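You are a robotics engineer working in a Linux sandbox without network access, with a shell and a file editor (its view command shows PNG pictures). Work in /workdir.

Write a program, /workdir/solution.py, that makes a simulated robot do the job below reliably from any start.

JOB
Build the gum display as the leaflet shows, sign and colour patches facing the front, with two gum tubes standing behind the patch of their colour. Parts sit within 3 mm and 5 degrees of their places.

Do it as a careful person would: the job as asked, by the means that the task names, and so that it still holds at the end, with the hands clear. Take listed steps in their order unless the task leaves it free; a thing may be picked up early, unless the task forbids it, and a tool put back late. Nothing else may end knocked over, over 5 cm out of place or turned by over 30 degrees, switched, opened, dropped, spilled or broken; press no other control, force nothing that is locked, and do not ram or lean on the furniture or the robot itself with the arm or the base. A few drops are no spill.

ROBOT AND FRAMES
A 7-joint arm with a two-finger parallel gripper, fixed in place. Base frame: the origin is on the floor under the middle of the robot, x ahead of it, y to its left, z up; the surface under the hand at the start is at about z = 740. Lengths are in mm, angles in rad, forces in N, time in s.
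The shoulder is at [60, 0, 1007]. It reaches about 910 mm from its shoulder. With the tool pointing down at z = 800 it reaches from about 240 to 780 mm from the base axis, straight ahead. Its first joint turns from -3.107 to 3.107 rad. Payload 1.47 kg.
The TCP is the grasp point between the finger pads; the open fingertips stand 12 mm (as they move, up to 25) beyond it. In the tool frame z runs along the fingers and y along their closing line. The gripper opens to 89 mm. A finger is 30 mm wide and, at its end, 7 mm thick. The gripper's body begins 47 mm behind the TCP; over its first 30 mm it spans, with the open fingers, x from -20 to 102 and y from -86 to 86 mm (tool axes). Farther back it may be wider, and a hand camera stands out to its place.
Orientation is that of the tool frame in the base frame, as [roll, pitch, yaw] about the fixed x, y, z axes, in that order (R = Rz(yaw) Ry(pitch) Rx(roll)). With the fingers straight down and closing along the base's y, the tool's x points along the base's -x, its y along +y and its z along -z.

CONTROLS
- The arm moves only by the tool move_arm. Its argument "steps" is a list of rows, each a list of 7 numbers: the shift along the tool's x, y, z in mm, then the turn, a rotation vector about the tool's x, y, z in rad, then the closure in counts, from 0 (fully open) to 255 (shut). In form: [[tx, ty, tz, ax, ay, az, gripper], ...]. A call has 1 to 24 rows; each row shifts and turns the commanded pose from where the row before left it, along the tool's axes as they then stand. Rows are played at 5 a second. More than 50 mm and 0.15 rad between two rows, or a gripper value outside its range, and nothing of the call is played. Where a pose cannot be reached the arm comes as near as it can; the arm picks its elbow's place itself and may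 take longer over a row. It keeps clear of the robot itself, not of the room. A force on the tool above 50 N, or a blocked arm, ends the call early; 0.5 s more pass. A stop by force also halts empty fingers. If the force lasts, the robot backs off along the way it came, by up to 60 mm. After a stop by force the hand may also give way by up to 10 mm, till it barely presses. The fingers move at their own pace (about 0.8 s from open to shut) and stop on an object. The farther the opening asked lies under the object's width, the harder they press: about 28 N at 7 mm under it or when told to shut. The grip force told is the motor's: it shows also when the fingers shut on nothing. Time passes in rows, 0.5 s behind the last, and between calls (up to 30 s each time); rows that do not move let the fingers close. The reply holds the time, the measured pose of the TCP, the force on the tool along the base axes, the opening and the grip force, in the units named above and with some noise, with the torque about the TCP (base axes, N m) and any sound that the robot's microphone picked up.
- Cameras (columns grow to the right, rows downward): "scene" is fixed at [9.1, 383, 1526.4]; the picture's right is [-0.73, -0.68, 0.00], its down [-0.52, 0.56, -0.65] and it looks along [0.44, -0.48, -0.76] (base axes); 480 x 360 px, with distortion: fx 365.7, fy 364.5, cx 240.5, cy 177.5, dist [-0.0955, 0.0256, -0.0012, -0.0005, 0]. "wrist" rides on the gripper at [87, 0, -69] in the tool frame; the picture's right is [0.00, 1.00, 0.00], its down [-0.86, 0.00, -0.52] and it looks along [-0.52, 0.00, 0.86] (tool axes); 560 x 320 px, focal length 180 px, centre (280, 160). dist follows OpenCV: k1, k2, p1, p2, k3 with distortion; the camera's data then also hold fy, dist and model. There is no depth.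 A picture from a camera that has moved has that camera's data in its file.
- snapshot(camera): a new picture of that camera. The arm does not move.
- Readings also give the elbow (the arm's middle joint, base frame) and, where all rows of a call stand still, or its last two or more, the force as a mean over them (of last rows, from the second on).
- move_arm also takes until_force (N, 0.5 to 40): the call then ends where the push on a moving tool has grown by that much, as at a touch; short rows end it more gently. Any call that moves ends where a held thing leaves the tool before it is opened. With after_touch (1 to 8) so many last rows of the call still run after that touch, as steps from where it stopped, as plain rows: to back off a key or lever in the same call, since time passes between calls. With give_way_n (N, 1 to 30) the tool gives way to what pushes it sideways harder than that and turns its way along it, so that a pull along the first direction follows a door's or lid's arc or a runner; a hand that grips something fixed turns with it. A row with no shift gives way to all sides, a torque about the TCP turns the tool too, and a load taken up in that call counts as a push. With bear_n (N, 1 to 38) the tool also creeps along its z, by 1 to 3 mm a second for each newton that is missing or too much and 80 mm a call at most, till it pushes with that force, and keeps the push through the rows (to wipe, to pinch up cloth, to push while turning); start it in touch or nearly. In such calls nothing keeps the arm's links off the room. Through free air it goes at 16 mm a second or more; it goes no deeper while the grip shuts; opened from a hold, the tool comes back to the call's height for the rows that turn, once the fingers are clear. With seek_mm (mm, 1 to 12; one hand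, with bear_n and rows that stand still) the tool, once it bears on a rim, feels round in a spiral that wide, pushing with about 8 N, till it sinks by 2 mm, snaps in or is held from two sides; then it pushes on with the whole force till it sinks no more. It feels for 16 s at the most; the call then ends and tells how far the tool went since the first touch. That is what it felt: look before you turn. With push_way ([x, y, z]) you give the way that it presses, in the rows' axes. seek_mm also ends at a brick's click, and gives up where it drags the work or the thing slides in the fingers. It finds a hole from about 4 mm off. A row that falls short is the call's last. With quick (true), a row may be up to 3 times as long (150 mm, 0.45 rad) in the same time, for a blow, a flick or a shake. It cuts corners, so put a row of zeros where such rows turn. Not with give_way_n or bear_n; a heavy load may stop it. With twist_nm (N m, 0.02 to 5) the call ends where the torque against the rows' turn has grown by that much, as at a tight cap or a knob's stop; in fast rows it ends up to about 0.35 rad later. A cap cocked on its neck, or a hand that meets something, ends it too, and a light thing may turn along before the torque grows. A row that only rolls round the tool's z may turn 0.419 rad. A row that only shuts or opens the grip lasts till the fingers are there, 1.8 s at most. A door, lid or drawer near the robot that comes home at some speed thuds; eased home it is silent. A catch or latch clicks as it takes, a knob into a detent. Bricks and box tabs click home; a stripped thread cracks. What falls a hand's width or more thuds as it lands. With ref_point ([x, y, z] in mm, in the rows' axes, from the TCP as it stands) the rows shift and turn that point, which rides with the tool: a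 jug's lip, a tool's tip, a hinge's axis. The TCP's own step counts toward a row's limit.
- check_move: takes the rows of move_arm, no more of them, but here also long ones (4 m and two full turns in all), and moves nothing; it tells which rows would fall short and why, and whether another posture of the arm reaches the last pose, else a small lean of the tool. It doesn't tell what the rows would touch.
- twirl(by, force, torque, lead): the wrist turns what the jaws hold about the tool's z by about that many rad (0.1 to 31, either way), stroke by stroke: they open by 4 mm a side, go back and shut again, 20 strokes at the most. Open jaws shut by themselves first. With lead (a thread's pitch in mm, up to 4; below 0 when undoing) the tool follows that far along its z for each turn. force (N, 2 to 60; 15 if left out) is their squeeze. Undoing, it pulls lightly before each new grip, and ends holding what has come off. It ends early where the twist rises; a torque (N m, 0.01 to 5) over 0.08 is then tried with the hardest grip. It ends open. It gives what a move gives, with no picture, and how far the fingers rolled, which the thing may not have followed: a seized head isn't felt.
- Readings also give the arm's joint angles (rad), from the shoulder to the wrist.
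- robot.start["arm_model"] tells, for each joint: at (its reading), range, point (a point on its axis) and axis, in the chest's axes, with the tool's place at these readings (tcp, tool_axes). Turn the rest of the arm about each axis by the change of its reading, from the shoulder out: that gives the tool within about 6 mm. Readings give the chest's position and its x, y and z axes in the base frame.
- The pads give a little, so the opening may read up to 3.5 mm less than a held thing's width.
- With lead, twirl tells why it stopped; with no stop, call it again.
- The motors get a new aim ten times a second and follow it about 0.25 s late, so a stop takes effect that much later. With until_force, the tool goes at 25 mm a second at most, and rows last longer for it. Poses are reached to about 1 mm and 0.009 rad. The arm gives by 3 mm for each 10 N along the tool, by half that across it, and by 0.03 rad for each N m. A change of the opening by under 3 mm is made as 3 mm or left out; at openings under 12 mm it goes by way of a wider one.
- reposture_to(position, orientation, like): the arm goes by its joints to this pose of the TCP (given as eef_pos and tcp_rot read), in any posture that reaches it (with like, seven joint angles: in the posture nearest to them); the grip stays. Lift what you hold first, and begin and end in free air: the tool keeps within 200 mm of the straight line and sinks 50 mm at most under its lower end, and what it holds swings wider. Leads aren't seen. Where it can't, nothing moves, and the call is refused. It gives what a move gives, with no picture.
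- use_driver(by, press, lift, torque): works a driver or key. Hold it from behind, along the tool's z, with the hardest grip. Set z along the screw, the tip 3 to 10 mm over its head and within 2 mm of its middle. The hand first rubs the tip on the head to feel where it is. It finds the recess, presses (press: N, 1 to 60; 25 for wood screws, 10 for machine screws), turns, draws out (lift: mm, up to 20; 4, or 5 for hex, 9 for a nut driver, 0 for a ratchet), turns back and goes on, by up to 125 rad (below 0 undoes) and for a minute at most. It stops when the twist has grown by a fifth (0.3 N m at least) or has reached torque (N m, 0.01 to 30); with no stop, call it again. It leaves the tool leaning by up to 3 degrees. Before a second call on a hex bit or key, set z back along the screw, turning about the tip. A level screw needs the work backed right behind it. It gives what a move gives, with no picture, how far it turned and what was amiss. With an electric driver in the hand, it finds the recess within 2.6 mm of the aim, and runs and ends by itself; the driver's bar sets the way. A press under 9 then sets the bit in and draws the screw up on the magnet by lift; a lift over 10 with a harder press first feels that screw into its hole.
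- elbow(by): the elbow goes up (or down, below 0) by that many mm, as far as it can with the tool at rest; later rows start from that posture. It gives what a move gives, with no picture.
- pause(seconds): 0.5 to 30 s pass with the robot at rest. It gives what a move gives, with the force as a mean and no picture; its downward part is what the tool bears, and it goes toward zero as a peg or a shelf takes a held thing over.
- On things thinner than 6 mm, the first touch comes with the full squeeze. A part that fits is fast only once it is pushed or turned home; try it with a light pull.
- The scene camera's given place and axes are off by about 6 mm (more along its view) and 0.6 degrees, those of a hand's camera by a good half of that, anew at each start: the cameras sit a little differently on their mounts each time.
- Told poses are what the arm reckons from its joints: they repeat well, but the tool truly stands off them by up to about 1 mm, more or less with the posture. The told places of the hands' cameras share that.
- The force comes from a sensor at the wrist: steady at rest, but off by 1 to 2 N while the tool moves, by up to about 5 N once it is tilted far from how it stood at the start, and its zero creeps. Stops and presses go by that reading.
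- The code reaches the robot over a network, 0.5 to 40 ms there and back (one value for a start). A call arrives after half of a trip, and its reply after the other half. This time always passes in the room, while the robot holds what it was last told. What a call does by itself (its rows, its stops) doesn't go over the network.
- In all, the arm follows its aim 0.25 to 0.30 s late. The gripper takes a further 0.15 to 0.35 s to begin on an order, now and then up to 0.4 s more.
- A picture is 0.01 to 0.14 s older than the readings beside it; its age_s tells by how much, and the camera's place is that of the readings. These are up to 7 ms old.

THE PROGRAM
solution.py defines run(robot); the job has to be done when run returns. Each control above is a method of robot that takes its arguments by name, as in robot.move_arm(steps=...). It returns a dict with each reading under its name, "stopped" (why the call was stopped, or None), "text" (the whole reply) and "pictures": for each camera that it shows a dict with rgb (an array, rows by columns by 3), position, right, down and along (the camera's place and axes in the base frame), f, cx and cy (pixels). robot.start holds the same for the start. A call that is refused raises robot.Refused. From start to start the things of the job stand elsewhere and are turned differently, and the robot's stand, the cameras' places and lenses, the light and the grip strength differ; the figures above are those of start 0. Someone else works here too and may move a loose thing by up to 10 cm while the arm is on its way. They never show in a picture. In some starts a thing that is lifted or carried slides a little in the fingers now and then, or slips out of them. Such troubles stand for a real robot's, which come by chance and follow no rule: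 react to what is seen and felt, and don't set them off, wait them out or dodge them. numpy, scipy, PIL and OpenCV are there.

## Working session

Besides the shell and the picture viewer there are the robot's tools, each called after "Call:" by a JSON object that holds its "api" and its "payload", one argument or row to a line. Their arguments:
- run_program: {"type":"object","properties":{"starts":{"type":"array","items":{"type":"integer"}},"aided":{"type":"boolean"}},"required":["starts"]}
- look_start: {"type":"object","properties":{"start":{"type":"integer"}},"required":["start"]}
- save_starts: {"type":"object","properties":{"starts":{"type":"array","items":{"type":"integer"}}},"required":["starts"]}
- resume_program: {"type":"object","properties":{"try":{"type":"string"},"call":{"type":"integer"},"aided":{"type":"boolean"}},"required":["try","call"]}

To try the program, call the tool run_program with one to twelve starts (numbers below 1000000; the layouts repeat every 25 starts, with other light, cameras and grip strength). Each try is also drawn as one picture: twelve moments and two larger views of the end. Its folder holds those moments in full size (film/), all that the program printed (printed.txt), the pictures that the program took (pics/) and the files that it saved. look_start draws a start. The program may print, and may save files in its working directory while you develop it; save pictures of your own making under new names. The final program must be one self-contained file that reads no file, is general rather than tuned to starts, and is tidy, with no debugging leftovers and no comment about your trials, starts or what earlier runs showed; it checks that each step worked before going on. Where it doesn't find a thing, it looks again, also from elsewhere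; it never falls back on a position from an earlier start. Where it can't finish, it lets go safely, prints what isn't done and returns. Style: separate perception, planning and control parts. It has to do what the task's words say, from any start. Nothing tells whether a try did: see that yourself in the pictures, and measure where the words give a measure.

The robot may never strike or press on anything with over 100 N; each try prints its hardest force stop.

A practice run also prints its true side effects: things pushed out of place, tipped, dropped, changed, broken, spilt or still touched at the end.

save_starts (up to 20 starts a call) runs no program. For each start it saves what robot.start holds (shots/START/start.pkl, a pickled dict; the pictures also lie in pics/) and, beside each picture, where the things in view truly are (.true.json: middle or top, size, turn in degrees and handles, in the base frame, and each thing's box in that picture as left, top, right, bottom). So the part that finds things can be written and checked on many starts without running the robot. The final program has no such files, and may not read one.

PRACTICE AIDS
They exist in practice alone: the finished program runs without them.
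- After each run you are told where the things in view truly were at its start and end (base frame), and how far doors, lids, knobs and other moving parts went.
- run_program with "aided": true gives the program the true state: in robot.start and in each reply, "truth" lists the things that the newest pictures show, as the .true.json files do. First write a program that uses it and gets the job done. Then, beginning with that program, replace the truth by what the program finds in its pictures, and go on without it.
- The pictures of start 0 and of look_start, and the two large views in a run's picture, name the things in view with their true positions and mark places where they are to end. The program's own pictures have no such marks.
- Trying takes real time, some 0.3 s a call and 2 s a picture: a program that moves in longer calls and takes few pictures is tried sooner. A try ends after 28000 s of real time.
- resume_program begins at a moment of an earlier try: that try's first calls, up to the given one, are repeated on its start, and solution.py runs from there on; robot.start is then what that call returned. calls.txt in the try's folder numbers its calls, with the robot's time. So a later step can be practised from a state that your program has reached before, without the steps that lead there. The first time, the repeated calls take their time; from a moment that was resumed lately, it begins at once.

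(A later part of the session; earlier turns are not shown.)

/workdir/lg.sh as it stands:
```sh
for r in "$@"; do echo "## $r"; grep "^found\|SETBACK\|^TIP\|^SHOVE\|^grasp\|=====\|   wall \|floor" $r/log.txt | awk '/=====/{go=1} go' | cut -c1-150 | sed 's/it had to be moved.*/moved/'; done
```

Call:
{"api": "run_program", "payload": {
  "starts": [314,315,316,317,318,319,320,321],
  "aided": true
}}

```text
start 314: the program ran to its end; ended at 1049 s after 673 calls; force stops 0; side effects: none; picture: runs/058_start314/film.png
truly, at the start (base frame, mm): side panel middle [578.0, 245.0, 802.0], turned -45.0 degrees; side panel middle [658.0, 165.0, 802.0], turned -45.0 degrees; step block middle [267.0, 528.0, 763.0], turned -45.0 degrees; low wall middle [158.0, 380.0, 776.0], turned -45.0 degrees; medium wall middle [211.0, 433.0, 785.0], turned -45.0 degrees; tall wall middle [184.0, 407.0, 790.0], turned -45.0 degrees; lane divider middle [551.0, 272.0, 777.0], turned -45.0 degrees; lane divider middle [605.0, 219.0, 777.0], turned -45.0 degrees; lane divider middle [631.0, 192.0, 777.0], turned -45.0 degrees; sign post middle [293.0, 612.0, 820.0], turned -45.0 degrees; sign post middle [350.0, 555.0, 820.0], turned -45.0 degrees; header sign middle [238.0, 460.0, 789.0], turned -45.0 degrees; teal gum tube middle [464.0, 184.0, 787.0], turned -10.0 degrees; teal gum tube middle [464.0, 88.0, 787.0], turned -61.0 degrees; orange gum tube middle [560.0, 88.0, 787.0], turned 24.0 degrees; orange gum tube middle [356.0, 198.0, 787.0], turned -28.0 degrees
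truly, at the end (base frame, mm): side panel middle [519.0, 322.0, 806.0], turned -45.0 degrees; side panel middle [385.0, 456.0, 806.0], turned -45.0 degrees; step block middle [469.0, 406.0, 785.0], turned -45.0 degrees; low wall middle [419.0, 355.0, 794.0], turned -45.0 degrees; medium wall middle [452.0, 389.0, 803.0], turned -45.0 degrees; tall wall middle [486.0, 423.0, 808.0], turned -45.0 degrees; lane divider middle [419.0, 423.0, 825.0], turned -45.0 degrees; lane divider middle [452.0, 389.0, 825.0], turned -45.0 degrees; lane divider middle [486.0, 355.0, 825.0], turned -45.0 degrees; sign post middle [453.0, 496.0, 824.0], turned -45.0 degrees; sign post middle [559.0, 390.0, 824.0], turned -45.0 degrees; header sign middle [506.0, 442.0, 898.0], turned -45.0 degrees; teal gum tube middle [419.0, 456.0, 837.0], turned 56.0 degrees; teal gum tube middle [385.0, 422.0, 809.0], turned -26.0 degrees; orange gum tube middle [418.0, 387.0, 809.0], turned 95.0 degrees; orange gum tube middle [452.0, 423.0, 837.0], turned 31.0 degrees
The display is built and stocked.

start 315: the program ran to its end; ended at 955 s after 620 calls; force stops 0; side effects: none; picture: runs/058_start315/film.png
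truly, at the start (base frame, mm): side panel middle [648.0, 104.0, 802.0], turned -45.0 degrees; side panel middle [729.0, 23.0, 802.0], turned -45.0 degrees; step block middle [338.0, 386.0, 763.0], turned -45.0 degrees; low wall middle [228.0, 238.0, 776.0], turned -45.0 degrees; medium wall middle [282.0, 292.0, 785.0], turned -45.0 degrees; tall wall middle [255.0, 265.0, 790.0], turned -45.0 degrees; lane divider middle [622.0, 131.0, 777.0], turned -45.0 degrees; lane divider middle [675.0, 77.0, 777.0], turned -45.0 degrees; lane divider middle [702.0, 50.0, 777.0], turned -45.0 degrees; sign post middle [364.0, 470.0, 820.0], turned -45.0 degrees; sign post middle [421.0, 414.0, 820.0], turned -45.0 degrees; header sign middle [309.0, 319.0, 789.0], turned -45.0 degrees; teal gum tube middle [535.0, 43.0, 787.0], turned -10.0 degrees; teal gum tube middle [535.0, -54.0, 787.0], turned -61.0 degrees; orange gum tube middle [631.0, -54.0, 787.0], turned 24.0 degrees; orange gum tube middle [438.0, 43.0, 787.0], turned -95.0 degrees
truly, at the end (base frame, mm): side panel middle [590.0, 180.0, 806.0], turned -45.0 degrees; side panel middle [456.0, 314.0, 806.0], turned -45.0 degrees; step block middle [539.0, 264.0, 785.0], turned -45.0 degrees; low wall middle [489.0, 213.0, 794.0], turned -45.0 degrees; medium wall middle [523.0, 247.0, 803.0], turned -45.0 degrees; tall wall middle [557.0, 281.0, 808.0], turned -45.0 degrees; lane divider middle [489.0, 280.0, 825.0], turned -45.0 degrees; lane divider middle [523.0, 247.0, 825.0], turned -45.0 degrees; lane divider middle [556.0, 213.0, 825.0], turned -45.0 degrees; sign post middle [524.0, 354.0, 824.0], turned -45.0 degrees; sign post middle [630.0, 248.0, 824.0], turned -45.0 degrees; header sign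 middle [577.0, 301.0, 898.0], turned -45.0 degrees; teal gum tube middle [489.0, 313.0, 837.0], turned 74.0 degrees; teal gum tube middle [454.0, 280.0, 809.0], turned -12.0 degrees; orange gum tube middle [489.0, 246.0, 809.0], turned 109.0 degrees; orange gum tube middle [523.0, 280.0, 837.0], turned -12.0 degrees
The display is built and stocked.

start 316: the program ran to its end; ended at 1159 s after 727 calls; force stops 0; side effects: none; picture: runs/058_start316/film.png
truly, at the start (base frame, mm): side panel middle [482.0, -335.0, 802.0], turned -90.0 degrees; side panel middle [482.0, -449.0, 802.0], turned -90.0 degrees; step block middle [435.0, 82.0, 763.0], turned 93.0 degrees; low wall middle [280.0, 57.0, 776.0], turned -90.0 degrees; medium wall middle [356.0, 57.0, 785.0], turned -90.0 degrees; tall wall middle [318.0, 57.0, 790.0], turned -90.0 degrees; lane divider middle [482.0, -297.0, 777.0], turned -90.0 degrees; lane divider middle [482.0, -373.0, 777.0], turned -90.0 degrees; lane divider middle [482.0, -411.0, 777.0], turned -90.0 degrees; sign post middle [540.0, 125.0, 820.0], turned -90.0 degrees; sign post middle [540.0, 45.0, 820.0], turned -90.0 degrees; header sign middle [394.0, 57.0, 789.0], turned -90.0 degrees; teal gum tube middle [358.0, -298.0, 787.0], turned -55.0 degrees; teal gum tube middle [290.0, -366.0, 787.0], turned -106.0 degrees; orange gum tube middle [358.0, -434.0, 787.0], turned -21.0 degrees; orange gum tube middle [298.0, -216.0, 787.0], turned 124.0 degrees
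truly, at the end (base frame, mm): side panel middle [494.0, -240.0, 806.0], turned -90.0 degrees; side panel middle [494.0, -50.0, 806.0], turned -90.0 degrees; step block middle [518.0, -145.0, 785.0], turned 90.0 degrees; low wall middle [446.0, -145.0, 794.0], turned -90.0 degrees; medium wall middle [494.0, -145.0, 803.0], turned -90.0 degrees; tall wall middle [542.0, -145.0, 808.0], turned -90.0 degrees; lane divider middle [494.0, -98.0, 825.0], turned -90.0 degrees; lane divider middle [494.0, -146.0, 825.0], turned -90.0 degrees; lane divider middle [494.0, -193.0, 825.0], turned -90.0 degrees; sign post middle [571.0, -70.0, 824.0], turned -90.0 degrees; sign post middle [571.0, -220.0, 824.0], turned -90.0 degrees; header sign middle [571.0, -145.0, 898.0], turned -90.0 degrees; teal gum tube middle [517.0, -74.0, 837.0], turned 27.0 degrees; teal gum tube middle [470.0, -74.0, 809.0], turned -54.0 degrees; orange gum tube middle [469.0, -122.0, 809.0], turned 63.0 degrees; orange gum tube middle [518.0, -122.0, 837.0], turned -157.0 degrees
step block: room had to be made round it
header sign: it had to be moved before it could be taken the right way
The display is built and stocked.

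start 317: the program ran to its end; ended at 1113 s after 709 calls; force stops 0; side effects: none; picture: runs/058_start317/film.png
truly, at the start (base frame, mm): side panel middle [578.0, 245.0, 802.0], turned -45.0 degrees; side panel middle [658.0, 165.0, 802.0], turned -45.0 degrees; step block middle [267.0, 528.0, 763.0], turned -45.0 degrees; low wall middle [158.0, 380.0, 776.0], turned -45.0 degrees; medium wall middle [211.0, 433.0, 785.0], turned -45.0 degrees; tall wall middle [184.0, 407.0, 790.0], turned -45.0 degrees; lane divider middle [551.0, 272.0, 777.0], turned -45.0 degrees; lane divider middle [605.0, 219.0, 777.0], turned -45.0 degrees; lane divider middle [631.0, 192.0, 777.0], turned -45.0 degrees; sign post middle [293.0, 612.0, 820.0], turned -45.0 degrees; sign post middle [350.0, 555.0, 820.0], turned -45.0 degrees; header sign middle [238.0, 460.0, 789.0], turned -45.0 degrees; teal gum tube middle [464.0, 184.0, 787.0], turned -10.0 degrees; teal gum tube middle [464.0, 88.0, 787.0], turned -61.0 degrees; orange gum tube middle [560.0, 88.0, 787.0], turned 24.0 degrees; orange gum tube middle [368.0, 184.0, 787.0], turned -95.0 degrees
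truly, at the end (base frame, mm): side panel middle [519.0, 322.0, 806.0], turned -45.0 degrees; side panel middle [385.0, 456.0, 806.0], turned -45.0 degrees; step block middle [468.0, 406.0, 785.0], turned -45.0 degrees; low wall middle [418.0, 355.0, 794.0], turned -45.0 degrees; medium wall middle [452.0, 388.0, 803.0], turned -45.0 degrees; tall wall middle [486.0, 422.0, 808.0], turned -45.0 degrees; lane divider middle [418.0, 422.0, 825.0], turned -45.0 degrees; lane divider middle [452.0, 388.0, 825.0], turned -45.0 degrees; lane divider middle [485.0, 355.0, 825.0], turned -45.0 degrees; sign post middle [453.0, 496.0, 824.0], turned -45.0 degrees; sign post middle [559.0, 390.0, 824.0], turned -45.0 degrees; header sign middle [506.0, 442.0, 898.0], turned -45.0 degrees; teal gum tube middle [418.0, 456.0, 837.0], turned 57.0 degrees; teal gum tube middle [385.0, 422.0, 809.0], turned -30.0 degrees; orange gum tube middle [418.0, 388.0, 809.0], turned 95.0 degrees; orange gum tube middle [452.0, 422.0, 837.0], turned -34.0 degrees
teal gum tube: it slipped out of the fingers
white gum tube: it slipped out of the fingers
The display is built and stocked.

start 318: the program ran to its end; ended at 974 s after 635 calls; force stops 0; side effects: none; picture: runs/058_start318/film.png
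truly, at the start (base frame, mm): side panel middle [578.0, 245.0, 802.0], turned -45.0 degrees; side panel middle [658.0, 165.0, 802.0], turned -45.0 degrees; step block middle [267.0, 528.0, 763.0], turned -45.0 degrees; low wall middle [158.0, 380.0, 776.0], turned -45.0 degrees; medium wall middle [211.0, 433.0, 785.0], turned -45.0 degrees; tall wall middle [184.0, 407.0, 790.0], turned -45.0 degrees; lane divider middle [551.0, 272.0, 777.0], turned -45.0 degrees; lane divider middle [605.0, 219.0, 777.0], turned -45.0 degrees; lane divider middle [631.0, 192.0, 777.0], turned -45.0 degrees; sign post middle [293.0, 612.0, 820.0], turned -45.0 degrees; sign post middle [350.0, 555.0, 820.0], turned -45.0 degrees; header sign middle [238.0, 460.0, 789.0], turned -45.0 degrees; teal gum tube middle [464.0, 184.0, 787.0], turned -10.0 degrees; teal gum tube middle [454.0, 76.0, 787.0], turned -119.0 degrees; orange gum tube middle [560.0, 88.0, 787.0], turned 24.0 degrees; orange gum tube middle [368.0, 184.0, 787.0], turned -95.0 degrees
truly, at the end (base frame, mm): side panel middle [520.0, 322.0, 806.0], turned -45.0 degrees; side panel middle [386.0, 456.0, 806.0], turned -45.0 degrees; step block middle [469.0, 406.0, 785.0], turned -45.0 degrees; low wall middle [419.0, 355.0, 794.0], turned -45.0 degrees; medium wall middle [453.0, 389.0, 803.0], turned -45.0 degrees; tall wall middle [487.0, 423.0, 808.0], turned -45.0 degrees; lane divider middle [419.0, 422.0, 825.0], turned -45.0 degrees; lane divider middle [453.0, 389.0, 825.0], turned -45.0 degrees; lane divider middle [487.0, 355.0, 825.0], turned -45.0 degrees; sign post middle [453.0, 495.0, 824.0], turned -46.0 degrees; sign post middle [559.0, 389.0, 824.0], turned -45.0 degrees; header sign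 middle [506.0, 442.0, 898.0], turned -45.0 degrees; teal gum tube middle [420.0, 455.0, 837.0], turned 56.0 degrees; teal gum tube middle [386.0, 422.0, 809.0], turned -85.0 degrees; orange gum tube middle [420.0, 388.0, 809.0], turned 94.0 degrees; orange gum tube middle [454.0, 422.0, 837.0], turned -34.0 degrees
The display is built and stocked.

start 319: the program ran to its end; ended at 1011 s after 721 calls; force stops 0; side effects: none; picture: runs/058_start319/film.png
truly, at the start (base frame, mm): side panel middle [719.0, 175.0, 802.0], turned -45.0 degrees; side panel middle [800.0, 94.0, 802.0], turned -45.0 degrees; step block middle [409.0, 457.0, 763.0], turned -45.0 degrees; low wall middle [299.0, 309.0, 776.0], turned -45.0 degrees; medium wall middle [353.0, 363.0, 785.0], turned -45.0 degrees; tall wall middle [326.0, 336.0, 790.0], turned -45.0 degrees; lane divider middle [692.0, 202.0, 777.0], turned -45.0 degrees; lane divider middle [746.0, 148.0, 777.0], turned -45.0 degrees; lane divider middle [773.0, 121.0, 777.0], turned -45.0 degrees; sign post middle [435.0, 541.0, 820.0], turned -45.0 degrees; sign post middle [491.0, 484.0, 820.0], turned -45.0 degrees; header sign middle [380.0, 390.0, 789.0], turned -45.0 degrees; teal gum tube middle [605.0, 113.0, 787.0], turned -10.0 degrees; teal gum tube middle [605.0, 17.0, 787.0], turned -61.0 degrees; orange gum tube middle [708.0, 36.0, 787.0], turned 34.0 degrees; orange gum tube middle [509.0, 113.0, 787.0], turned -95.0 degrees
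truly, at the end (base frame, mm): side panel middle [661.0, 251.0, 806.0], turned -45.0 degrees; side panel middle [527.0, 386.0, 806.0], turned -45.0 degrees; step block middle [610.0, 335.0, 785.0], turned -45.0 degrees; low wall middle [560.0, 285.0, 794.0], turned -45.0 degrees; medium wall middle [594.0, 319.0, 803.0], turned -45.0 degrees; tall wall middle [628.0, 353.0, 808.0], turned -45.0 degrees; lane divider middle [560.0, 352.0, 825.0], turned -45.0 degrees; lane divider middle [594.0, 319.0, 825.0], turned -45.0 degrees; lane divider middle [628.0, 285.0, 825.0], turned -45.0 degrees; sign post middle [594.0, 425.0, 824.0], turned -45.0 degrees; sign post middle [701.0, 319.0, 824.0], turned -45.0 degrees; header sign middle [648.0, 372.0, 898.0], turned -45.0 degrees; teal gum tube middle [561.0, 385.0, 837.0], turned 39.0 degrees; teal gum tube middle [526.0, 352.0, 809.0], turned -18.0 degrees; orange gum tube middle [560.0, 317.0, 809.0], turned 110.0 degrees; orange gum tube middle [594.0, 352.0, 837.0], turned -20.0 degrees
step block: things have been moved
The display is built and stocked.

start 320: the program ran to its end; ended at 1084 s after 716 calls; force stops 0; side effects: none; picture: runs/058_start320/film.png
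truly, at the start (base frame, mm): side panel middle [613.0, 210.0, 802.0], turned -45.0 degrees; side panel middle [694.0, 130.0, 802.0], turned -45.0 degrees; step block middle [303.0, 492.0, 763.0], turned -45.0 degrees; low wall middle [193.0, 344.0, 776.0], turned -45.0 degrees; medium wall middle [247.0, 398.0, 785.0], turned -45.0 degrees; tall wall middle [220.0, 371.0, 790.0], turned -45.0 degrees; lane divider middle [586.0, 237.0, 777.0], turned -45.0 degrees; lane divider middle [640.0, 183.0, 777.0], turned -45.0 degrees; lane divider middle [667.0, 156.0, 777.0], turned -45.0 degrees; sign post middle [329.0, 576.0, 820.0], turned -45.0 degrees; sign post middle [385.0, 520.0, 820.0], turned -45.0 degrees; header sign middle [274.0, 425.0, 789.0], turned -45.0 degrees; teal gum tube middle [499.0, 149.0, 787.0], turned -10.0 degrees; teal gum tube middle [499.0, 52.0, 787.0], turned -61.0 degrees; orange gum tube middle [595.0, 52.0, 787.0], turned 24.0 degrees; orange gum tube middle [405.0, 159.0, 787.0], turned 39.0 degrees
truly, at the end (base frame, mm): side panel middle [554.0, 286.0, 806.0], turned -45.0 degrees; side panel middle [420.0, 421.0, 806.0], turned -45.0 degrees; step block middle [276.0, 522.0, 786.0], turned -45.0 degrees; low wall middle [193.0, 344.0, 776.0], turned -45.0 degrees; medium wall middle [247.0, 398.0, 785.0], turned -45.0 degrees; tall wall middle [220.0, 371.0, 790.0], turned -45.0 degrees; lane divider middle [586.0, 237.0, 777.0], turned -45.0 degrees; lane divider middle [640.0, 183.0, 777.0], turned -45.0 degrees; lane divider middle [667.0, 156.0, 777.0], turned -45.0 degrees; sign post middle [329.0, 576.0, 820.0], turned -45.0 degrees; sign post middle [385.0, 520.0, 820.0], turned -45.0 degrees; header sign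 middle [274.0, 425.0, 789.0], turned -45.0 degrees; teal gum tube middle [499.0, 149.0, 787.0], turned -10.0 degrees; teal gum tube middle [499.0, 52.0, 787.0], turned -61.0 degrees; orange gum tube middle [595.0, 52.0, 787.0], turned 24.0 degrees; orange gum tube middle [405.0, 159.0, 787.0], turned 39.0 degrees
step block: the fingers did not close on it
step block: it had to be moved before it could be taken the right way
step block: it had to be moved before it could be taken the right way
step block: it had to be moved before it could be taken the right way
step block: it had to be moved before it could be taken the right way
step block: it had to be moved before it could be taken the right way
step block: it had to be moved before it could be taken the right way
step block: it had to be moved before it could be taken the right way
step block: it had to be moved before it could be taken the right way
step block: it had to be moved before it could be taken the right way
step block: it had to be moved before it could be taken the right way
step block: it had to be moved before it could be taken the right way
step block: it had to be moved before it could be taken the right way
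step block: it had to be moved before it could be taken the right way
Stopped: the step block could not be put in place.
Not in place: step block, tall wall, medium wall, low wall, lane divider, lane divider, lane divider, sign post, sign post, header sign, teal gum tube, orange gum tube, purple gum tube, white gum tube, teal gum tube, orange gum tube, purple gum tube, white gum tube.

start 321: the program ran to its end; ended at 1528 s after 928 calls; force stops 0; side effects: none; picture: runs/058_start321/film.png
truly, at the start (base frame, mm): side panel middle [613.0, 210.0, 802.0], turned -45.0 degrees; side panel middle [694.0, 130.0, 802.0], turned -45.0 degrees; step block middle [303.0, 492.0, 763.0], turned -45.0 degrees; low wall middle [193.0, 344.0, 776.0], turned -45.0 degrees; medium wall middle [247.0, 398.0, 785.0], turned -45.0 degrees; tall wall middle [220.0, 371.0, 790.0], turned -45.0 degrees; lane divider middle [586.0, 237.0, 777.0], turned -45.0 degrees; lane divider middle [640.0, 183.0, 777.0], turned -45.0 degrees; lane divider middle [667.0, 156.0, 777.0], turned -45.0 degrees; sign post middle [329.0, 576.0, 820.0], turned -45.0 degrees; sign post middle [385.0, 520.0, 820.0], turned -45.0 degrees; header sign middle [274.0, 425.0, 789.0], turned -45.0 degrees; teal gum tube middle [499.0, 149.0, 787.0], turned -10.0 degrees; teal gum tube middle [499.0, 52.0, 787.0], turned -61.0 degrees; orange gum tube middle [595.0, 52.0, 787.0], turned 24.0 degrees; orange gum tube middle [403.0, 149.0, 787.0], turned -95.0 degrees
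truly, at the end (base frame, mm): side panel middle [555.0, 287.0, 806.0], turned -45.0 degrees; side panel middle [421.0, 421.0, 806.0], turned -45.0 degrees; step block middle [504.0, 371.0, 785.0], turned -45.0 degrees; low wall middle [453.0, 320.0, 794.0], turned -45.0 degrees; medium wall middle [487.0, 354.0, 803.0], turned -45.0 degrees; tall wall middle [521.0, 388.0, 808.0], turned -45.0 degrees; lane divider middle [454.0, 387.0, 825.0], turned -45.0 degrees; lane divider middle [487.0, 354.0, 825.0], turned -45.0 degrees; lane divider middle [521.0, 320.0, 825.0], turned -45.0 degrees; sign post middle [488.0, 461.0, 824.0], turned -45.0 degrees; sign post middle [595.0, 354.0, 824.0], turned -45.0 degrees; header sign middle [541.0, 408.0, 898.0], turned -45.0 degrees; teal gum tube middle [454.0, 420.0, 837.0], turned 33.0 degrees; teal gum tube middle [420.0, 387.0, 809.0], turned -22.0 degrees; orange gum tube middle [454.0, 353.0, 809.0], turned 99.0 degrees; orange gum tube middle [487.0, 387.0, 837.0], turned -27.0 degrees
lane divider: it slipped out of the fingers
lane divider: the fingers did not close on it
lane divider: it had to be moved before it could be taken the right way
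lane divider: it had to be moved before it could be taken the right way
lane divider: room had to be made round it
lane divider: the fingers did not close on it
lane divider: it had to be moved before it could be taken the right way
white gum tube: it slipped out of the fingers
The display is built and stocked.
```

```bash
cd /workdir && ls runs | tail -12 && ./lg.sh runs/058_start320 | head -80; cat runs/058_start320/printed.txt | head -120
```

```text
054_start311
055_start309
056_start311
057_start311
058_start314
058_start315
058_start316
058_start317
058_start318
058_start319
058_start320
058_start321
## runs/058_start320
===== side panel [  0. -95. -14.] call 62
grasp 64 [ 5.    0.   73.15] width 5.0 from [-0.  0. -1.] to [-0. -0. -1.] [0. 0. 1.] [15. 15.]
===== side panel [  0.  95. -14.] call 98
grasp 100 [ 5.    0.   73.15] width 5.0 from [-0. -0. -1.] to [ 0.  0. -1.] [0. 0. 1.] [15. 15.]
===== step block [24.  0.  0.] call 135
grasp 137 [ 0.    0.   36.07] width 38.0 from [ 0.  0. -1.] to [ 0.  0. -1.] [0. 0. 1.] [12.9   2.28]
SETBACK the fingers did not close on it
found step block [  3.65 232.85 -21.99  -0.    -0.     1.59] [325.04 520.5  762.73]
grasp 169 [ 0.   77.54 49.6 ] width 38.0 from [ 0.19 -0.18 -0.97] to [ 0.18 -0.18 -0.97] [0. 0. 1.] 
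SETBACK moved
found step block [-29.71 273.45   1.76  15.57   0.95   0.18] [276.39 523.93 785.97]
grasp 212 [ 0.   38.16 29.53] width 38.0 from [-0.02 -0.   -1.  ] to [ 0.18 -0.18 -0.97] [0. 0. 1.] 
SETBACK moved
found step block [-26.36 273.89   1.84  15.71   0.71  -0.19] [277.98 525.28 786.04]
grasp 255 [ 0.   38.16 29.53] width 38.0 from [-0.02 -0.   -1.  ] to [ 0.18 -0.18 -0.97] [0. 0. 1.] 
SETBACK moved
found step block [-30.51 273.56   1.51  15.38   1.06   0.02] [275.02 522.27 785.73]
grasp 299 [ 0.   38.16 29.53] width 38.0 from [-0.02 -0.01 -1.  ] to [ 0.18 -0.18 -0.97] [0. 0. 1.] 
SETBACK moved
found step block [-30.51 272.21   1.63  15.3    0.94   0.46] [275.46 522.1  785.85]
grasp 344 [ 0.   38.16 29.53] width 38.0 from [-0.01 -0.01 -1.  ] to [ 0.18 -0.18 -0.97] [0. 0. 1.] 
SETBACK moved
found step block [-32.25 273.9    1.55  15.55   1.09   0.1 ] [273.74 522.26 785.76]
grasp 389 [ 0.   38.16 29.53] width 38.0 from [-0.02 -0.01 -1.  ] to [ 0.18 -0.18 -0.97] [0. 0. 1.] 
SETBACK moved
found step block [-31.11 273.35   1.89  15.45   1.55  -0.19] [275.03 522.17 786.1 ]
grasp 432 [ 0.   38.16 29.53] width 38.0 from [-0.02 -0.01 -1.  ] to [ 0.18 -0.18 -0.97] [0. 0. 1.] 
SETBACK moved
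found step block [-31.84 272.49   1.01  15.19   1.19   0.28] [275.41 521.72 785.25]
grasp 477 [ 0.   38.16 29.53] width 38.0 from [-0.02 -0.01 -1.  ] to [ 0.18 -0.18 -0.97] [0. 0. 1.] 
SETBACK moved
found step block [-30.14 272.93   1.58  15.16   0.87  -0.39] [276.13 522.76 785.82]
grasp 519 [ 0.   38.16 29.53] width 38.0 from [-0.01 -0.01 -1.  ] to [ 0.18 -0.18 -0.97] [0. 0. 1.] 
SETBACK moved
found step block [-31.33 272.55   1.7   15.48   1.25  -0.3 ] [275.7  521.57 785.91]
grasp 564 [ 0.   38.16 29.53] width 38.0 from [-0.02 -0.01 -1.  ] to [ 0.18 -0.18 -0.97] [0. 0. 1.] 
SETBACK moved
found step block [-30.29 272.95   1.55  15.32   1.18  -0.02] [275.56 522.55 785.78]
grasp 607 [ 0.   38.16 29.53] width 38.0 from [-0.02 -0.01 -1.  ] to [ 0.18 -0.18 -0.97] [0. 0. 1.] 
SETBACK moved
found step block [-31.01 273.68   1.28  15.36   1.03  -0.4 ] [274.27 522.43 785.5 ]
grasp 653 [ 0.   38.16 29.53] width 38.0 from [-0.02 -0.01 -1.  ] to [ 0.18 -0.18 -0.97] [0. 0. 1.] 
SETBACK moved
found step block [-30.75 273.7    1.48  15.31   0.58   0.02] [274.93 522.59 785.71]
grasp 696 [ 0.   38.16 29.53] width 38.0 from [-0.01 -0.   -1.  ] to [ 0.18 -0.18 -0.97] [0. 0. 1.] 
SETBACK moved
step block: the fingers did not close on it
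step block: it had to be moved before it could be taken the right way
step block: it had to be moved before it could be taken the right way
step block: it had to be moved before it could be taken the right way
step block: it had to be moved before it could be taken the right way
step block: it had to be moved before it could be taken the right way
step block: it had to be moved before it could be taken the right way
step block: it had to be moved before it could be taken the right way
step block: it had to be moved before it could be taken the right way
step block: it had to be moved before it could be taken the right way
step block: it had to be moved before it could be taken the right way
step block: it had to be moved before it could be taken the right way
step block: it had to be moved before it could be taken the right way
step block: it had to be moved before it could be taken the right way
Stopped: the step block could not be put in place.
Not in place: step block, tall wall, medium wall, low wall, lane divider, lane divider, lane divider, sign post, sign post, header sign, teal gum tube, orange gum tube, purple gum tube, white gum tube, teal gum tube, orange gum tube, purple gum tube, white gum tube.
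```

```bash
cd /workdir && wc -l src/*.py && cat src/g_job.py
```

```text
   516 src/a_model.py
   293 src/b_edges.py
   362 src/c_find.py
   545 src/d_plan.py
   182 src/e_arm.py
   299 src/f_bench.py
   473 src/g_job.py
   108 src/z_dev.py
  2778 total


# ======================================================================================
# The job: handling the parts
# ======================================================================================

class Job:
    """Takes the leaflet's steps in their order."""

    def __init__(self, robot):
        self.arm = Arm(robot)
        self.bench = Bench(robot, self.arm)
        self.colours = None     # of the low wall's patches, from left to right
        self.grasp = None       # the latest one, with the part where it was taken from
        self.grip_view = None   # of the held part as it was gripped
        self.gripped = None     # the held part as it was gripped, in the tool's frame
        self.slide = 0.0        # how far it has slid down since
        self.misses = []        # the tool's poses at grasps that have failed in this step
        self.set_aside = []     # the places to which things were moved out of the way in this step

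    def run(self):
        bench = self.bench
        if RESUME: return dev_resume(self)  #DEV
        self.arm.unwind()
        bench.find_display()
        bench.survey_bench()
        if TESTS: return dev_tests(self)  #DEV
        if FORCED: dev_forced(self)  #DEV
        for step in building_steps():
            self.take_step(step)
        stocking = stocking_steps(self.colours)
        for step in stocking:
            try:
                self.take_step(step)
            except Missing as missing:
                print(f"{step.name}: {missing}")
        for step in stocking:  # a tube may have been nudged while its neighbours went in
            if step.body in bench.built:
                bench.built.remove(step.body)
                bench.loose.append(step.body.at(bench.display @ step.goal))
                self.take_step(step)

    def take_step(self, step):
        note("=====", step.name, np.array(step.place), "call", CALLS[0])  #DEV
        self.misses, self.set_aside, setbacks = [], [], []
        while len(setbacks) < 14 and sum(isinstance(setback, Bump) for setback in setbacks) < 3:
            try:
                if setbacks:
                    self.start_afresh()
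                self.try_step(step)
                return
            except Setback as setback:
                print(f"{step.name}: {setback}")
                note("SETBACK", setback)  #DEV
                setbacks.append(setback)
        raise Trouble(f"the {step.name} could not be put in place")

    def start_afresh(self):
        """After a setback: frees the hand, takes it up, and looks for what has left it."""
        arm, bench = self.arm, self.bench
        if bench.held and arm.grip_width:
            self.set_down(self.grasp.part.pose)
        elif bench.held:
            note("DROPPED at", arm.tool[:3, 3], "from", self.grasp.part.position)  #DEV
            part = bench.held.at(arm.tool @ bench.held.pose)
            bench.held, bench.stray = None, part.at(shifted(part.pose, Z * (bench.mat - part.corners[:, 2].min())))
            arm.shift(40 * Z, 10, force=10)
        arm.unwind()
        bench.find_stray()

    def try_step(self, step):
        bench = self.bench
        part = bench.find(step.name, carry(bench.display, step.place))
        if step.holds(part, bench.display):
            bench.loose.remove(part)
            bench.stray = part
            home = abs(part.position[2] - carry(bench.display, step.place)[2]) < 1.5
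        else:
            self.pick(part, step)
            home = self.insert(step)
        self.check(step, home)
        bench.stray = None
        bench.built.append(step.body)

    # Picking up

    def untried(self, tool):
        return all(separation(tool, miss) > 12 for miss in self.misses)

    def first_reachable(self, part, moves, entry):
        """The first of the pairs of a grasp and a goal that the arm can carry out, or None."""
        @lru_cache(maxsize=None)
        def worth_trying(grasp):
            return self.untried(grasp.tool) and self.arm.reaches(grasp.above, grasp.tool)

        for grasp, goal in islice((move for move in islice(moves, 3000) if worth_trying(move[0])), 100):
            seat, held = goal @ grasp.hold, grasp.part.at(inverse(grasp.hold))
            carrying = self.bench.way_to(grasp.tool, shifted(seat, Z * (entry + 30)), held, but=part)
            if self.arm.reaches(grasp.above, grasp.tool, *carrying, seat):
                note("grasp", CALLS[0], grasp.hold[:3, 3], "width", grasp.width, "from", grasp.tool[:3, 2], "to", seat[:3, 2], goal[:3, 2], getattr(grasp, "rooms", ""))  #DEV
                return grasp, goal
        return None

    def face_front(self, part):
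        """Reads a standing part's print, if it has one, and turns its frame to suit; False if it can't be read."""
        if part.name == "low wall":
            self.colours = self.bench.read_front(part, PATCH_HEIGHT, read_patches)
            return bool(self.colours)
        if part.kind == "sign":
            reading = self.bench.read_front(part, 45, read_print)
            if reading == "inverted":
                part.pose = part.pose @ part.shape.turned(np.pi * X)
            return reading == "upright"
        return True

    def take_for(self, step, part):
        """Takes a standing part in a way that suits its place; False if that can't be done."""
        bench = self.bench
        if not (part.stands and self.face_front(part)):
            return False
        moves = roomy_moves(part, GRIPS[part.kind], bench.display @ step.goal, bench.obstacles(part), bench.mount)
        if move := self.first_reachable(part, moves, step.entry):
            self.take(part, move[0])
        return bool(move)

    def pick(self, part, step):
        """Takes the part or, if it is hemmed in, its twin; where neither can be done, moves it or a neighbour."""
        bench = self.bench
        if self.take_for(step, part):
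            return
        self.arm.unwind()
        if part.flat and self.tip_up(part) or self.move_aside(part) or self.tip_up(part):
            raise Setback("it had to be moved before it could be taken the right way")
        twins = [body for body in bench.loose if body.name == part.name and body is not part]
        if not over_base(part, bench.display) and any(self.take_for(step, twin) for twin in twins):
            return
        if self.make_room(part):
            raise Setback("room had to be made round it")
        raise Trouble(f"the hand has no room to take the {part.name}")

    def free_places(self, part):
        """Where the part may be put down; one that has been set aside already is not put down just as it lies."""
        places = resting_poses(part, self.bench.racks, self.bench.things(part), self.bench.display)
        return [(cost, goal) for cost, goal in places if cost < AS_IT_LIES or not self.was_set_aside(part)]

    def was_set_aside(self, part):
        return any(np.linalg.norm(part.position - place) < 15 for place in self.set_aside)

    def make_room(self, part):
        """Takes a neighbour away or pushes the part along, first where that is sure to help; False if nothing is left."""
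        bench, display = self.bench, self.bench.display
        goals, others = self.free_places(part), bench.obstacles(part)
        gaps = {body: clearance(part, [body], reach=160) for body in nearby(bench.loose, part.centre, 160)
                if body is not part and not self.was_set_aside(body)}
        neighbours, pushes = sorted(gaps, key=gaps.get), list(shoves(part, others, display))
        return (any(self.move_aside(body, part) for body in blockers(part, goals, neighbours, others, display))
                or any(self.shove(part, ways) for ways in pushes if within_grasp(ways[0].outcome, goals, others, display))
                or any(self.move_aside(body, part) for body in neighbours if gaps[body] < 60)
                or any(self.shove(part, ways) for ways in reversed(pushes)))

    def reach_down(self, part, tool):
        """Brings the shut fingers down by a part that is to be pushed, just clear of what lies under them."""
        arm, bench = self.arm, self.bench
        arm.closure = SHUT
        bench.travel(poised(tool, part))
        bench.loose.remove(part)
        bench.stray = part
        if arm.feel(shifted(tool, 10 * Z), stride=4):
            arm.feel(shifted(tool, -2 * Z), stride=1, force=3)
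        note("   floor", (arm.tool - tool)[2, 3], arm.reading["force"])  #DEV
        arm.play([shifted(arm.aim, Z)] * 3)

    def shove(self, part, ways):
        """Moves the part in the first of the ways that is in reach and has not been tried; False if there is none."""
        arm = self.arm
        push = next((push for push in ways if self.untried(shifted(push.tool, push.shift))
                     and arm.reaches(poised(push.tool, part), push.tool, shifted(push.tool, push.shift))), None)
        if not push:
            return False
        self.misses.append(shifted(push.tool, push.shift))
        note("SHOVE", push.shift @ self.bench.display[:3, :3], CALLS[0])  #DEV
        self.reach_down(part, push.tool)
        if arm.shift(push.shift, 4, force=6):
            self.bench.stray = push.outcome
        arm.shift(-4 * unit(push.shift), force=10)
        arm.shift(50 * Z, 5, force=10)
        return True

    def tip_up(self, part):
        """Stands up a plate that lies flat or leans before a firm side; False if it doesn't lie so."""
        arm, bench = self.arm, self.bench
        tipping = next((tipping for tipping in tippings(part, bench.obstacles(part), bench.display)
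                        if self.untried(tipping.tool) and arm.reaches(poised(tipping.tool, part), tipping.tool)), None)
        if not tipping:
            return False
        self.misses.append(tipping.tool)
        note("TIP", tipping.way @ bench.display[:3, :3], tipping.radius, CALLS[0])  #DEV
        self.reach_down(part, tipping.tool)
        if not arm.shift((tipping.run + 12) * tipping.way, 1, force=6 if tipping.radius else 4):
            note("   wall", (arm.tool - tipping.tool)[:3, 3] @ tipping.way - tipping.run, arm.reading["force"])  #DEV
            bench.stray = tipping.outcome
            if tipping.radius:
                self.lead_up(tipping)
            else:
                arm.shift(-4 * tipping.way, 1, force=10)
        arm.shift(25 * Z, 4, force=15)
        return True

    def lead_up(self, tipping):
        """Leads the top edge of a plate along its arc, pressing it towards the foot all the way."""
        arm = self.arm
        origin = arm.tool[:3, 3]  #DEV
        arm.bear([arm.aim] * 4, tipping.way, 6)
        for angles in np.linspace(0, 1.5, 7)[:-1, None] + np.linspace(0, 0.25, int(tipping.radius / 6) + 2):
            path = [shifted(arm.aim, tipping.shift(angle) - tipping.shift(angles[0])) for angle in angles[1:]]
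            arm.bear(path, -tipping.outward(angles.mean()), 6)
            note("   arc", angles[-1], np.array([tipping.way, Z]) @ (arm.tool[:3, 3] - origin - tipping.shift(angles[-1])), np.array([tipping.way, Z]) @ arm.reading["force"], arm.reading["text"][-120:].split("]]")[-1])  #DEV

    def move_aside(self, part, wanted=None):
        """Sets the part down at a free place, upright if it can; away from a wanted part and the base, if one is given."""
        bench, goals = self.bench, self.free_places(part)
        if wanted:
            goals = [(cost - clearance(bench.assembly()[0], [part.at(goal)], reach=150) / 50, goal) for cost, goal in goals
                     if clearance(wanted, [part.at(goal)], reach=70) == 70]
        move = self.first_reachable(part, homeward_moves(part, goals, bench.obstacles(part), bench.display), 20)
        if move:
            self.take(part, move[0])
            self.set_down(move[1])
            self.set_aside.append(move[1][:3, 3])
        return bool(move)

    def take(self, part, grasp):
        """Takes a last look at the part, grips it, sees how the fingers hold it, and lifts it."""
        arm, bench = self.arm, self.bench
        arm.closure = closure_for(grasp.opening)
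        bench.travel(grasp.above)
        part.pose = grasp.part.pose @ grasp.slouch
        if not bench.confirm(part):
            raise Setback("things have been moved")
        bench.loose.remove(part)
        bench.stray = part
        self.grasp = grasp = replace(grasp, part=part.at(part.pose @ inverse(grasp.slouch)))
        self.misses.append(grasp.tool)
        arm.feel(shifted(grasp.above, -11 * way_out(grasp.tool)), grasp.tool, stride=4, force=6)
        arm.rest()
        note("   at grasp", offset(grasp.tool, arm.tool) * [1, 1, 1, 1e3, 1e3, 1e3])  #DEV
        if arm.tool[2, 3] > grasp.tool[2, 3] + 4 or not arm.grip(grasp.width):
            self.let_go(grasp.opening)
            raise Setback("the fingers did not close on it")
        along_pads = offset(grasp.tool, arm.tool) * (1, 0, 1, 0, 1, 0)
        held = replace(part, pose=inverse(nudged(grasp.hold, along_pads)), sunk=part.sunk + 2 * part.stands)
        bench.stray, self.grip_view, self.slide = None, bench.snap(), 0.0
        bench.held = self.gripped = replace(bench.sight_held(self.grip_view, held, 1.0), sunk=-1)
        if not arm.shift(26 * way_out(arm.aim), 4, force=15):
            arm.feel(grasp.tool)
            self.let_go(grasp.opening)
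            raise Setback("it did not come free")
        self.misses.pop()

    def let_go(self, opening):
        """Opens the fingers and takes the hand up, gently till the fingertips are over the part."""
        arm, bench = self.arm, self.bench
        if bench.held:
            bench.held, bench.stray = None, bench.held.at(arm.tool @ bench.held.pose)
        arm.open_to(opening)
        direction = way_out(arm.aim)
        rise = bench.stray.corners[:, 2].max() + 2 - hand(arm.tool, opening).corners[:, 2].min()
        arm.shift(direction * max(rise, 5) / direction[2], 5, force=10)
        arm.move(shifted(arm.aim, 22 * Z))

    # Putting down

    def follow_slide(self, view):
        """Brings the held part's pose up to date; True if it has slid in the fingers since the last look."""
        slide = slide_between(self.grip_view, view, self.gripped) if self.grasp.part.stands else 0.0
        if abs(slide - self.slide) < 1.5:
            return False
        self.slide = slide
        self.bench.held = self.gripped.at(shifted(self.gripped.pose, -slide * self.grip_view.hand.pose[2, :3]))
        return True

    def seat(self, goal):
        """The tool's pose when the held part is at the goal."""
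        return goal @ inverse(self.bench.held.pose)

    def gap(self, goal):
        return self.arm.tool[2, 3] - self.seat(goal)[2, 3]

    def hover(self, goal, height):
        """Carries the held part to a height over its goal, and gives the view from there."""
        self.bench.travel(shifted(self.seat(goal), (height + 22) * Z))
        for _ in range(3):
            self.arm.feel(shifted(self.seat(goal), height * Z), stride=4)
            self.arm.rest()
            view = self.bench.snap()
            if not self.follow_slide(view):
                break
        return view

    def line_up(self, target):
        """Takes the held part exactly to where it is when the tool is at the target."""
        if self.arm.feel(target):
            self.arm.rest()
            self.arm.line_up(target, feet(self.bench.held, target))

    def start_in_slot(self, seat, depth):
        """Dips one end of a plate into its slot, slides it to the slot's end and lets the other end follow.

        An end that comes down on the rim is tried again a little to either side. False if that doesn't help."""
        arm, (middle, side) = self.arm, foot_line(self.bench.held, seat)
        along, length = unit(side), np.linalg.norm(side)
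        tilted = swung(seat, middle, np.cross(Z, along) * 5 / length)
        swings = np.outer((0, 1.1, -1.1, 2.2, -2.2, 0), Z / length)
        for swing in swings:
            self.line_up(shifted(swung(tilted, middle - side / 2, swing), Z * (depth + 6.5) - 2.5 * along))
            entered = arm.shift(-14 * Z, 0.7, force=3)
            note("   dipped", offset(seat, arm.tool) * [1, 1, 1, 1e3, 1e3, 1e3], arm.reading["force"], arm.reading["torque"])  #DEV
            if entered or arm.shift(1.5 * Z, force=15) and arm.snug_up(along, 8):
                break
        snug = arm.aim
        for swing in swings[:-1]:
            if not entered:
                arm.feel(swung(snug, middle + side / 2, swing), force=15)
                entered = arm.shift(-5.5 * Z, 1, force=3) or snug[2, 3] - arm.tool[2, 3] > 4
                note("   entered", offset(seat, arm.tool) * [1, 1, 1, 1e3, 1e3, 1e3], arm.reading["force"], arm.reading["torque"])  #DEV
        if entered:
            arm.feel(shifted(arm.aim @ inverse(tilted) @ seat, -0.7 * along - 2 * Z), stride=0.7, force=8)
        return entered

    def find_notches(self, along):
        """Tries a plate that has come to rest early a little to either side, in case its notches have missed."""
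        arm = self.arm
        raised = shifted(arm.aim, 3 * Z)
        for side in (1.6, -1.6, 3.2, -3.2, 0):
            arm.shift(Z * (raised[2, 3] - arm.aim[2, 3]), force=15)
            arm.feel(shifted(raised, side * along), stride=1)
            sank = arm.shift(-8 * Z, 1)
            note("   NOTCH", side, sank, arm.tool[:3, 3] - raised[:3, 3])  #DEV
            if sank:
                arm.shift(-SIGN_NOTCH * Z, force=8)
                return

    def lower(self, goal, step):
        """Lowers the held part to its goal, feeling for the way in where it is caught; gives the height left."""
        arm, seat = self.arm, self.seat(goal)
        if not step.slot or np.linalg.norm(foot_line(self.bench.held, seat)[1]) < 100:
            self.line_up(shifted(seat, Z * (step.entry + 4)))
        elif not self.start_in_slot(seat, step.entry):
            return step.entry
        arm.shift(-(self.gap(goal) + self.slide + 6) * Z, force=4 if step.play else 8)
        note("   gap", self.gap(goal), arm.reading["force"], offset(seat, arm.tool) * [1, 1, 1, 1e3, 1e3, 1e3])  #DEV
        if step.body.kind == "sign" and step.entry > FORK_DEPTH and self.gap(goal) > SIGN_NOTCH - 3:
            self.find_notches(goal[:3, 1])
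        if self.gap(goal) > step.shortfall:
            self.follow_slide(self.bench.snap())
        before = np.inf
        while step.shortfall < self.gap(goal) < before - 1.5 and not step.play:
            before = self.gap(goal)
            arm.seek()
            note("   SEEK gap", self.gap(goal), arm.reading["force"], offset(seat, arm.tool) * [1, 1, 1, 1e3, 1e3, 1e3])  #DEV
            if np.linalg.norm((arm.tool - seat)[:2, 3]) > 4.5:
                break
        return self.gap(goal)

    def set_down(self, goal):
        """Puts the held part down outside the display and lets go."""
        part = self.bench.held.at(goal)
        if abs(part.corners[:, 2].min() - self.bench.mat - RACK_FLOOR) < 2:
            step = Step(part.name, (0, 0, 0), footing(part.name)[1], slot=True)
        else:
            step = Step(part.name, (0, 0, 0), 3, play=3, shortfall=20)
        for _ in range(3):
            view = self.hover(goal, step.entry + 10)
            self.bench.held = self.bench.sight_held(view, self.bench.held, 0.01 if self.slide else 0.2)
            if self.lower(goal, step) < step.shortfall or step.play:
                break
        self.let_go(self.grasp.opening)

    def insert(self, step):
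        """Puts the held part in its place and lets go; False if it may not have gone all the way down."""
        arm, bench = self.arm, self.bench
        for _ in range(3):
            view = self.hover(bench.display @ step.goal, step.entry + 8)
            if not bench.track(view, step.mouth):
                if not bench.find_display_again():
                    raise Setback("the display was not found again")
                continue
            bench.held = bench.sight_held(view, bench.held, 0.01 if self.slide else 0.2)
            gap = self.lower(bench.display @ step.goal, step)
            if gap < step.shortfall:
                self.let_go(self.grasp.release)
                return bool(step.play) or abs(gap) < 2.5 and not self.slide
            arm.shift(Z * max(view.hand.pose[2, 3] - arm.aim[2, 3], 3), 3, force=15)
        raise Setback("it does not go in")

    # Checking

    def check(self, step, home):
        """Makes sure that a part that was let go sits in its place, by sight and, in doubt, by touch."""
        for _ in range(4):
            seen, miss = self.bench.sight_placed(step)
            if not (seen and home) and not self.press_home():
                raise Setback("it does not sit in its place")
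            if not seen or np.linalg.norm(miss) < 1.3 or not self.set_right(step, miss):
                return
            home = True

    def grasp_in_place(self, style):
        """A grasp in that style on the part that was let go, as it stands in its place; None if there is none."""
        part = self.bench.stray
        grasps = grasps_in_place(part, replace(GRIPS[part.kind], **style), self.bench.obstacles(part))
        return next((grasp for grasp in grasps if self.arm.reaches(grasp.above, grasp.tool)), None)

    def press_home(self):
        """Presses on the top of the part that was let go; False if the top isn't where it belongs."""
        arm, bench, grasp = self.arm, self.bench, self.grasp_in_place(TOUCHING)
        if not grasp:
            return False
        arm.closure = SHUT
        bench.travel(grasp.above)
        touched = not arm.feel(shifted(grasp.tool, -8 * Z), force=6)
        excess = clearance(hand(arm.tool, 0), [bench.stray], reach=60)
        note("   PRESS", touched, excess)  #DEV
        arm.move(grasp.above)
        if touched and excess > 2.5:
            bench.stray = bench.stray.at(shifted(bench.stray.pose, excess * Z))
        return touched and abs(excess) < 2.5

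    def set_right(self, step, miss):
        """Moves a part that stands beside its place by that miss; False if the hand has no room for it."""
        arm, bench, grasp = self.arm, self.bench, self.grasp_in_place(SHALLOW if step.play else {})
        note("   SET RIGHT", miss, bool(grasp))  #DEV
        if not grasp:
            return False
        start = shifted(grasp.tool, bench.display[:3, :2] @ miss)
        arm.closure = closure_for(grasp.opening)
        bench.travel(shifted(start, Z * (grasp.depth + 12)))
        if arm.feel(start) and arm.grip(grasp.width):
            end = shifted(nudged(grasp.tool, offset(start, arm.tool) * (1, 0, 1, 0, 1, 0)), 3 * Z)
            arm.feel(shifted(start, 3 * Z), end, stride=1.5, force=15)
            arm.rest()
            arm.line_up(end, [(0, 0, fingertip(grasp.width))])
            note("   shifted", offset(end, arm.tool) * [1, 1, 1, 1e3, 1e3, 1e3])  #DEV
            arm.shift(-4.5 * Z, 1, force=3)
        self.let_go(grasp.release)
        return True

    def stand_down(self):
        """Puts back what the fingers still hold, or else sets it down under the hand, and takes the hand clear."""
        with suppress(Trouble):
            if self.bench.held and self.arm.grip_width:
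                self.set_down(self.grasp.part.pose)
        with suppress(Trouble):
            if self.arm.grip_width:
                self.arm.shift(-300 * Z, 5)
                self.let_go(self.grasp.opening)
        with suppress(Trouble):
            self.arm.shift(100 * Z, 20, force=10)


def run(robot):
    robot = counted(robot)  #DEV
    job = Job(robot)
    try:
        job.run()
    except Trouble as trouble:
        print(f"Stopped: {trouble}.")
    finally:
        dump()  #DEV
        job.stand_down()
        dump()  #DEV
        left = kit_without(job.bench.built)
        print(f"Not in place: {', '.join(left)}." if left else "The display is built and stocked.")
```

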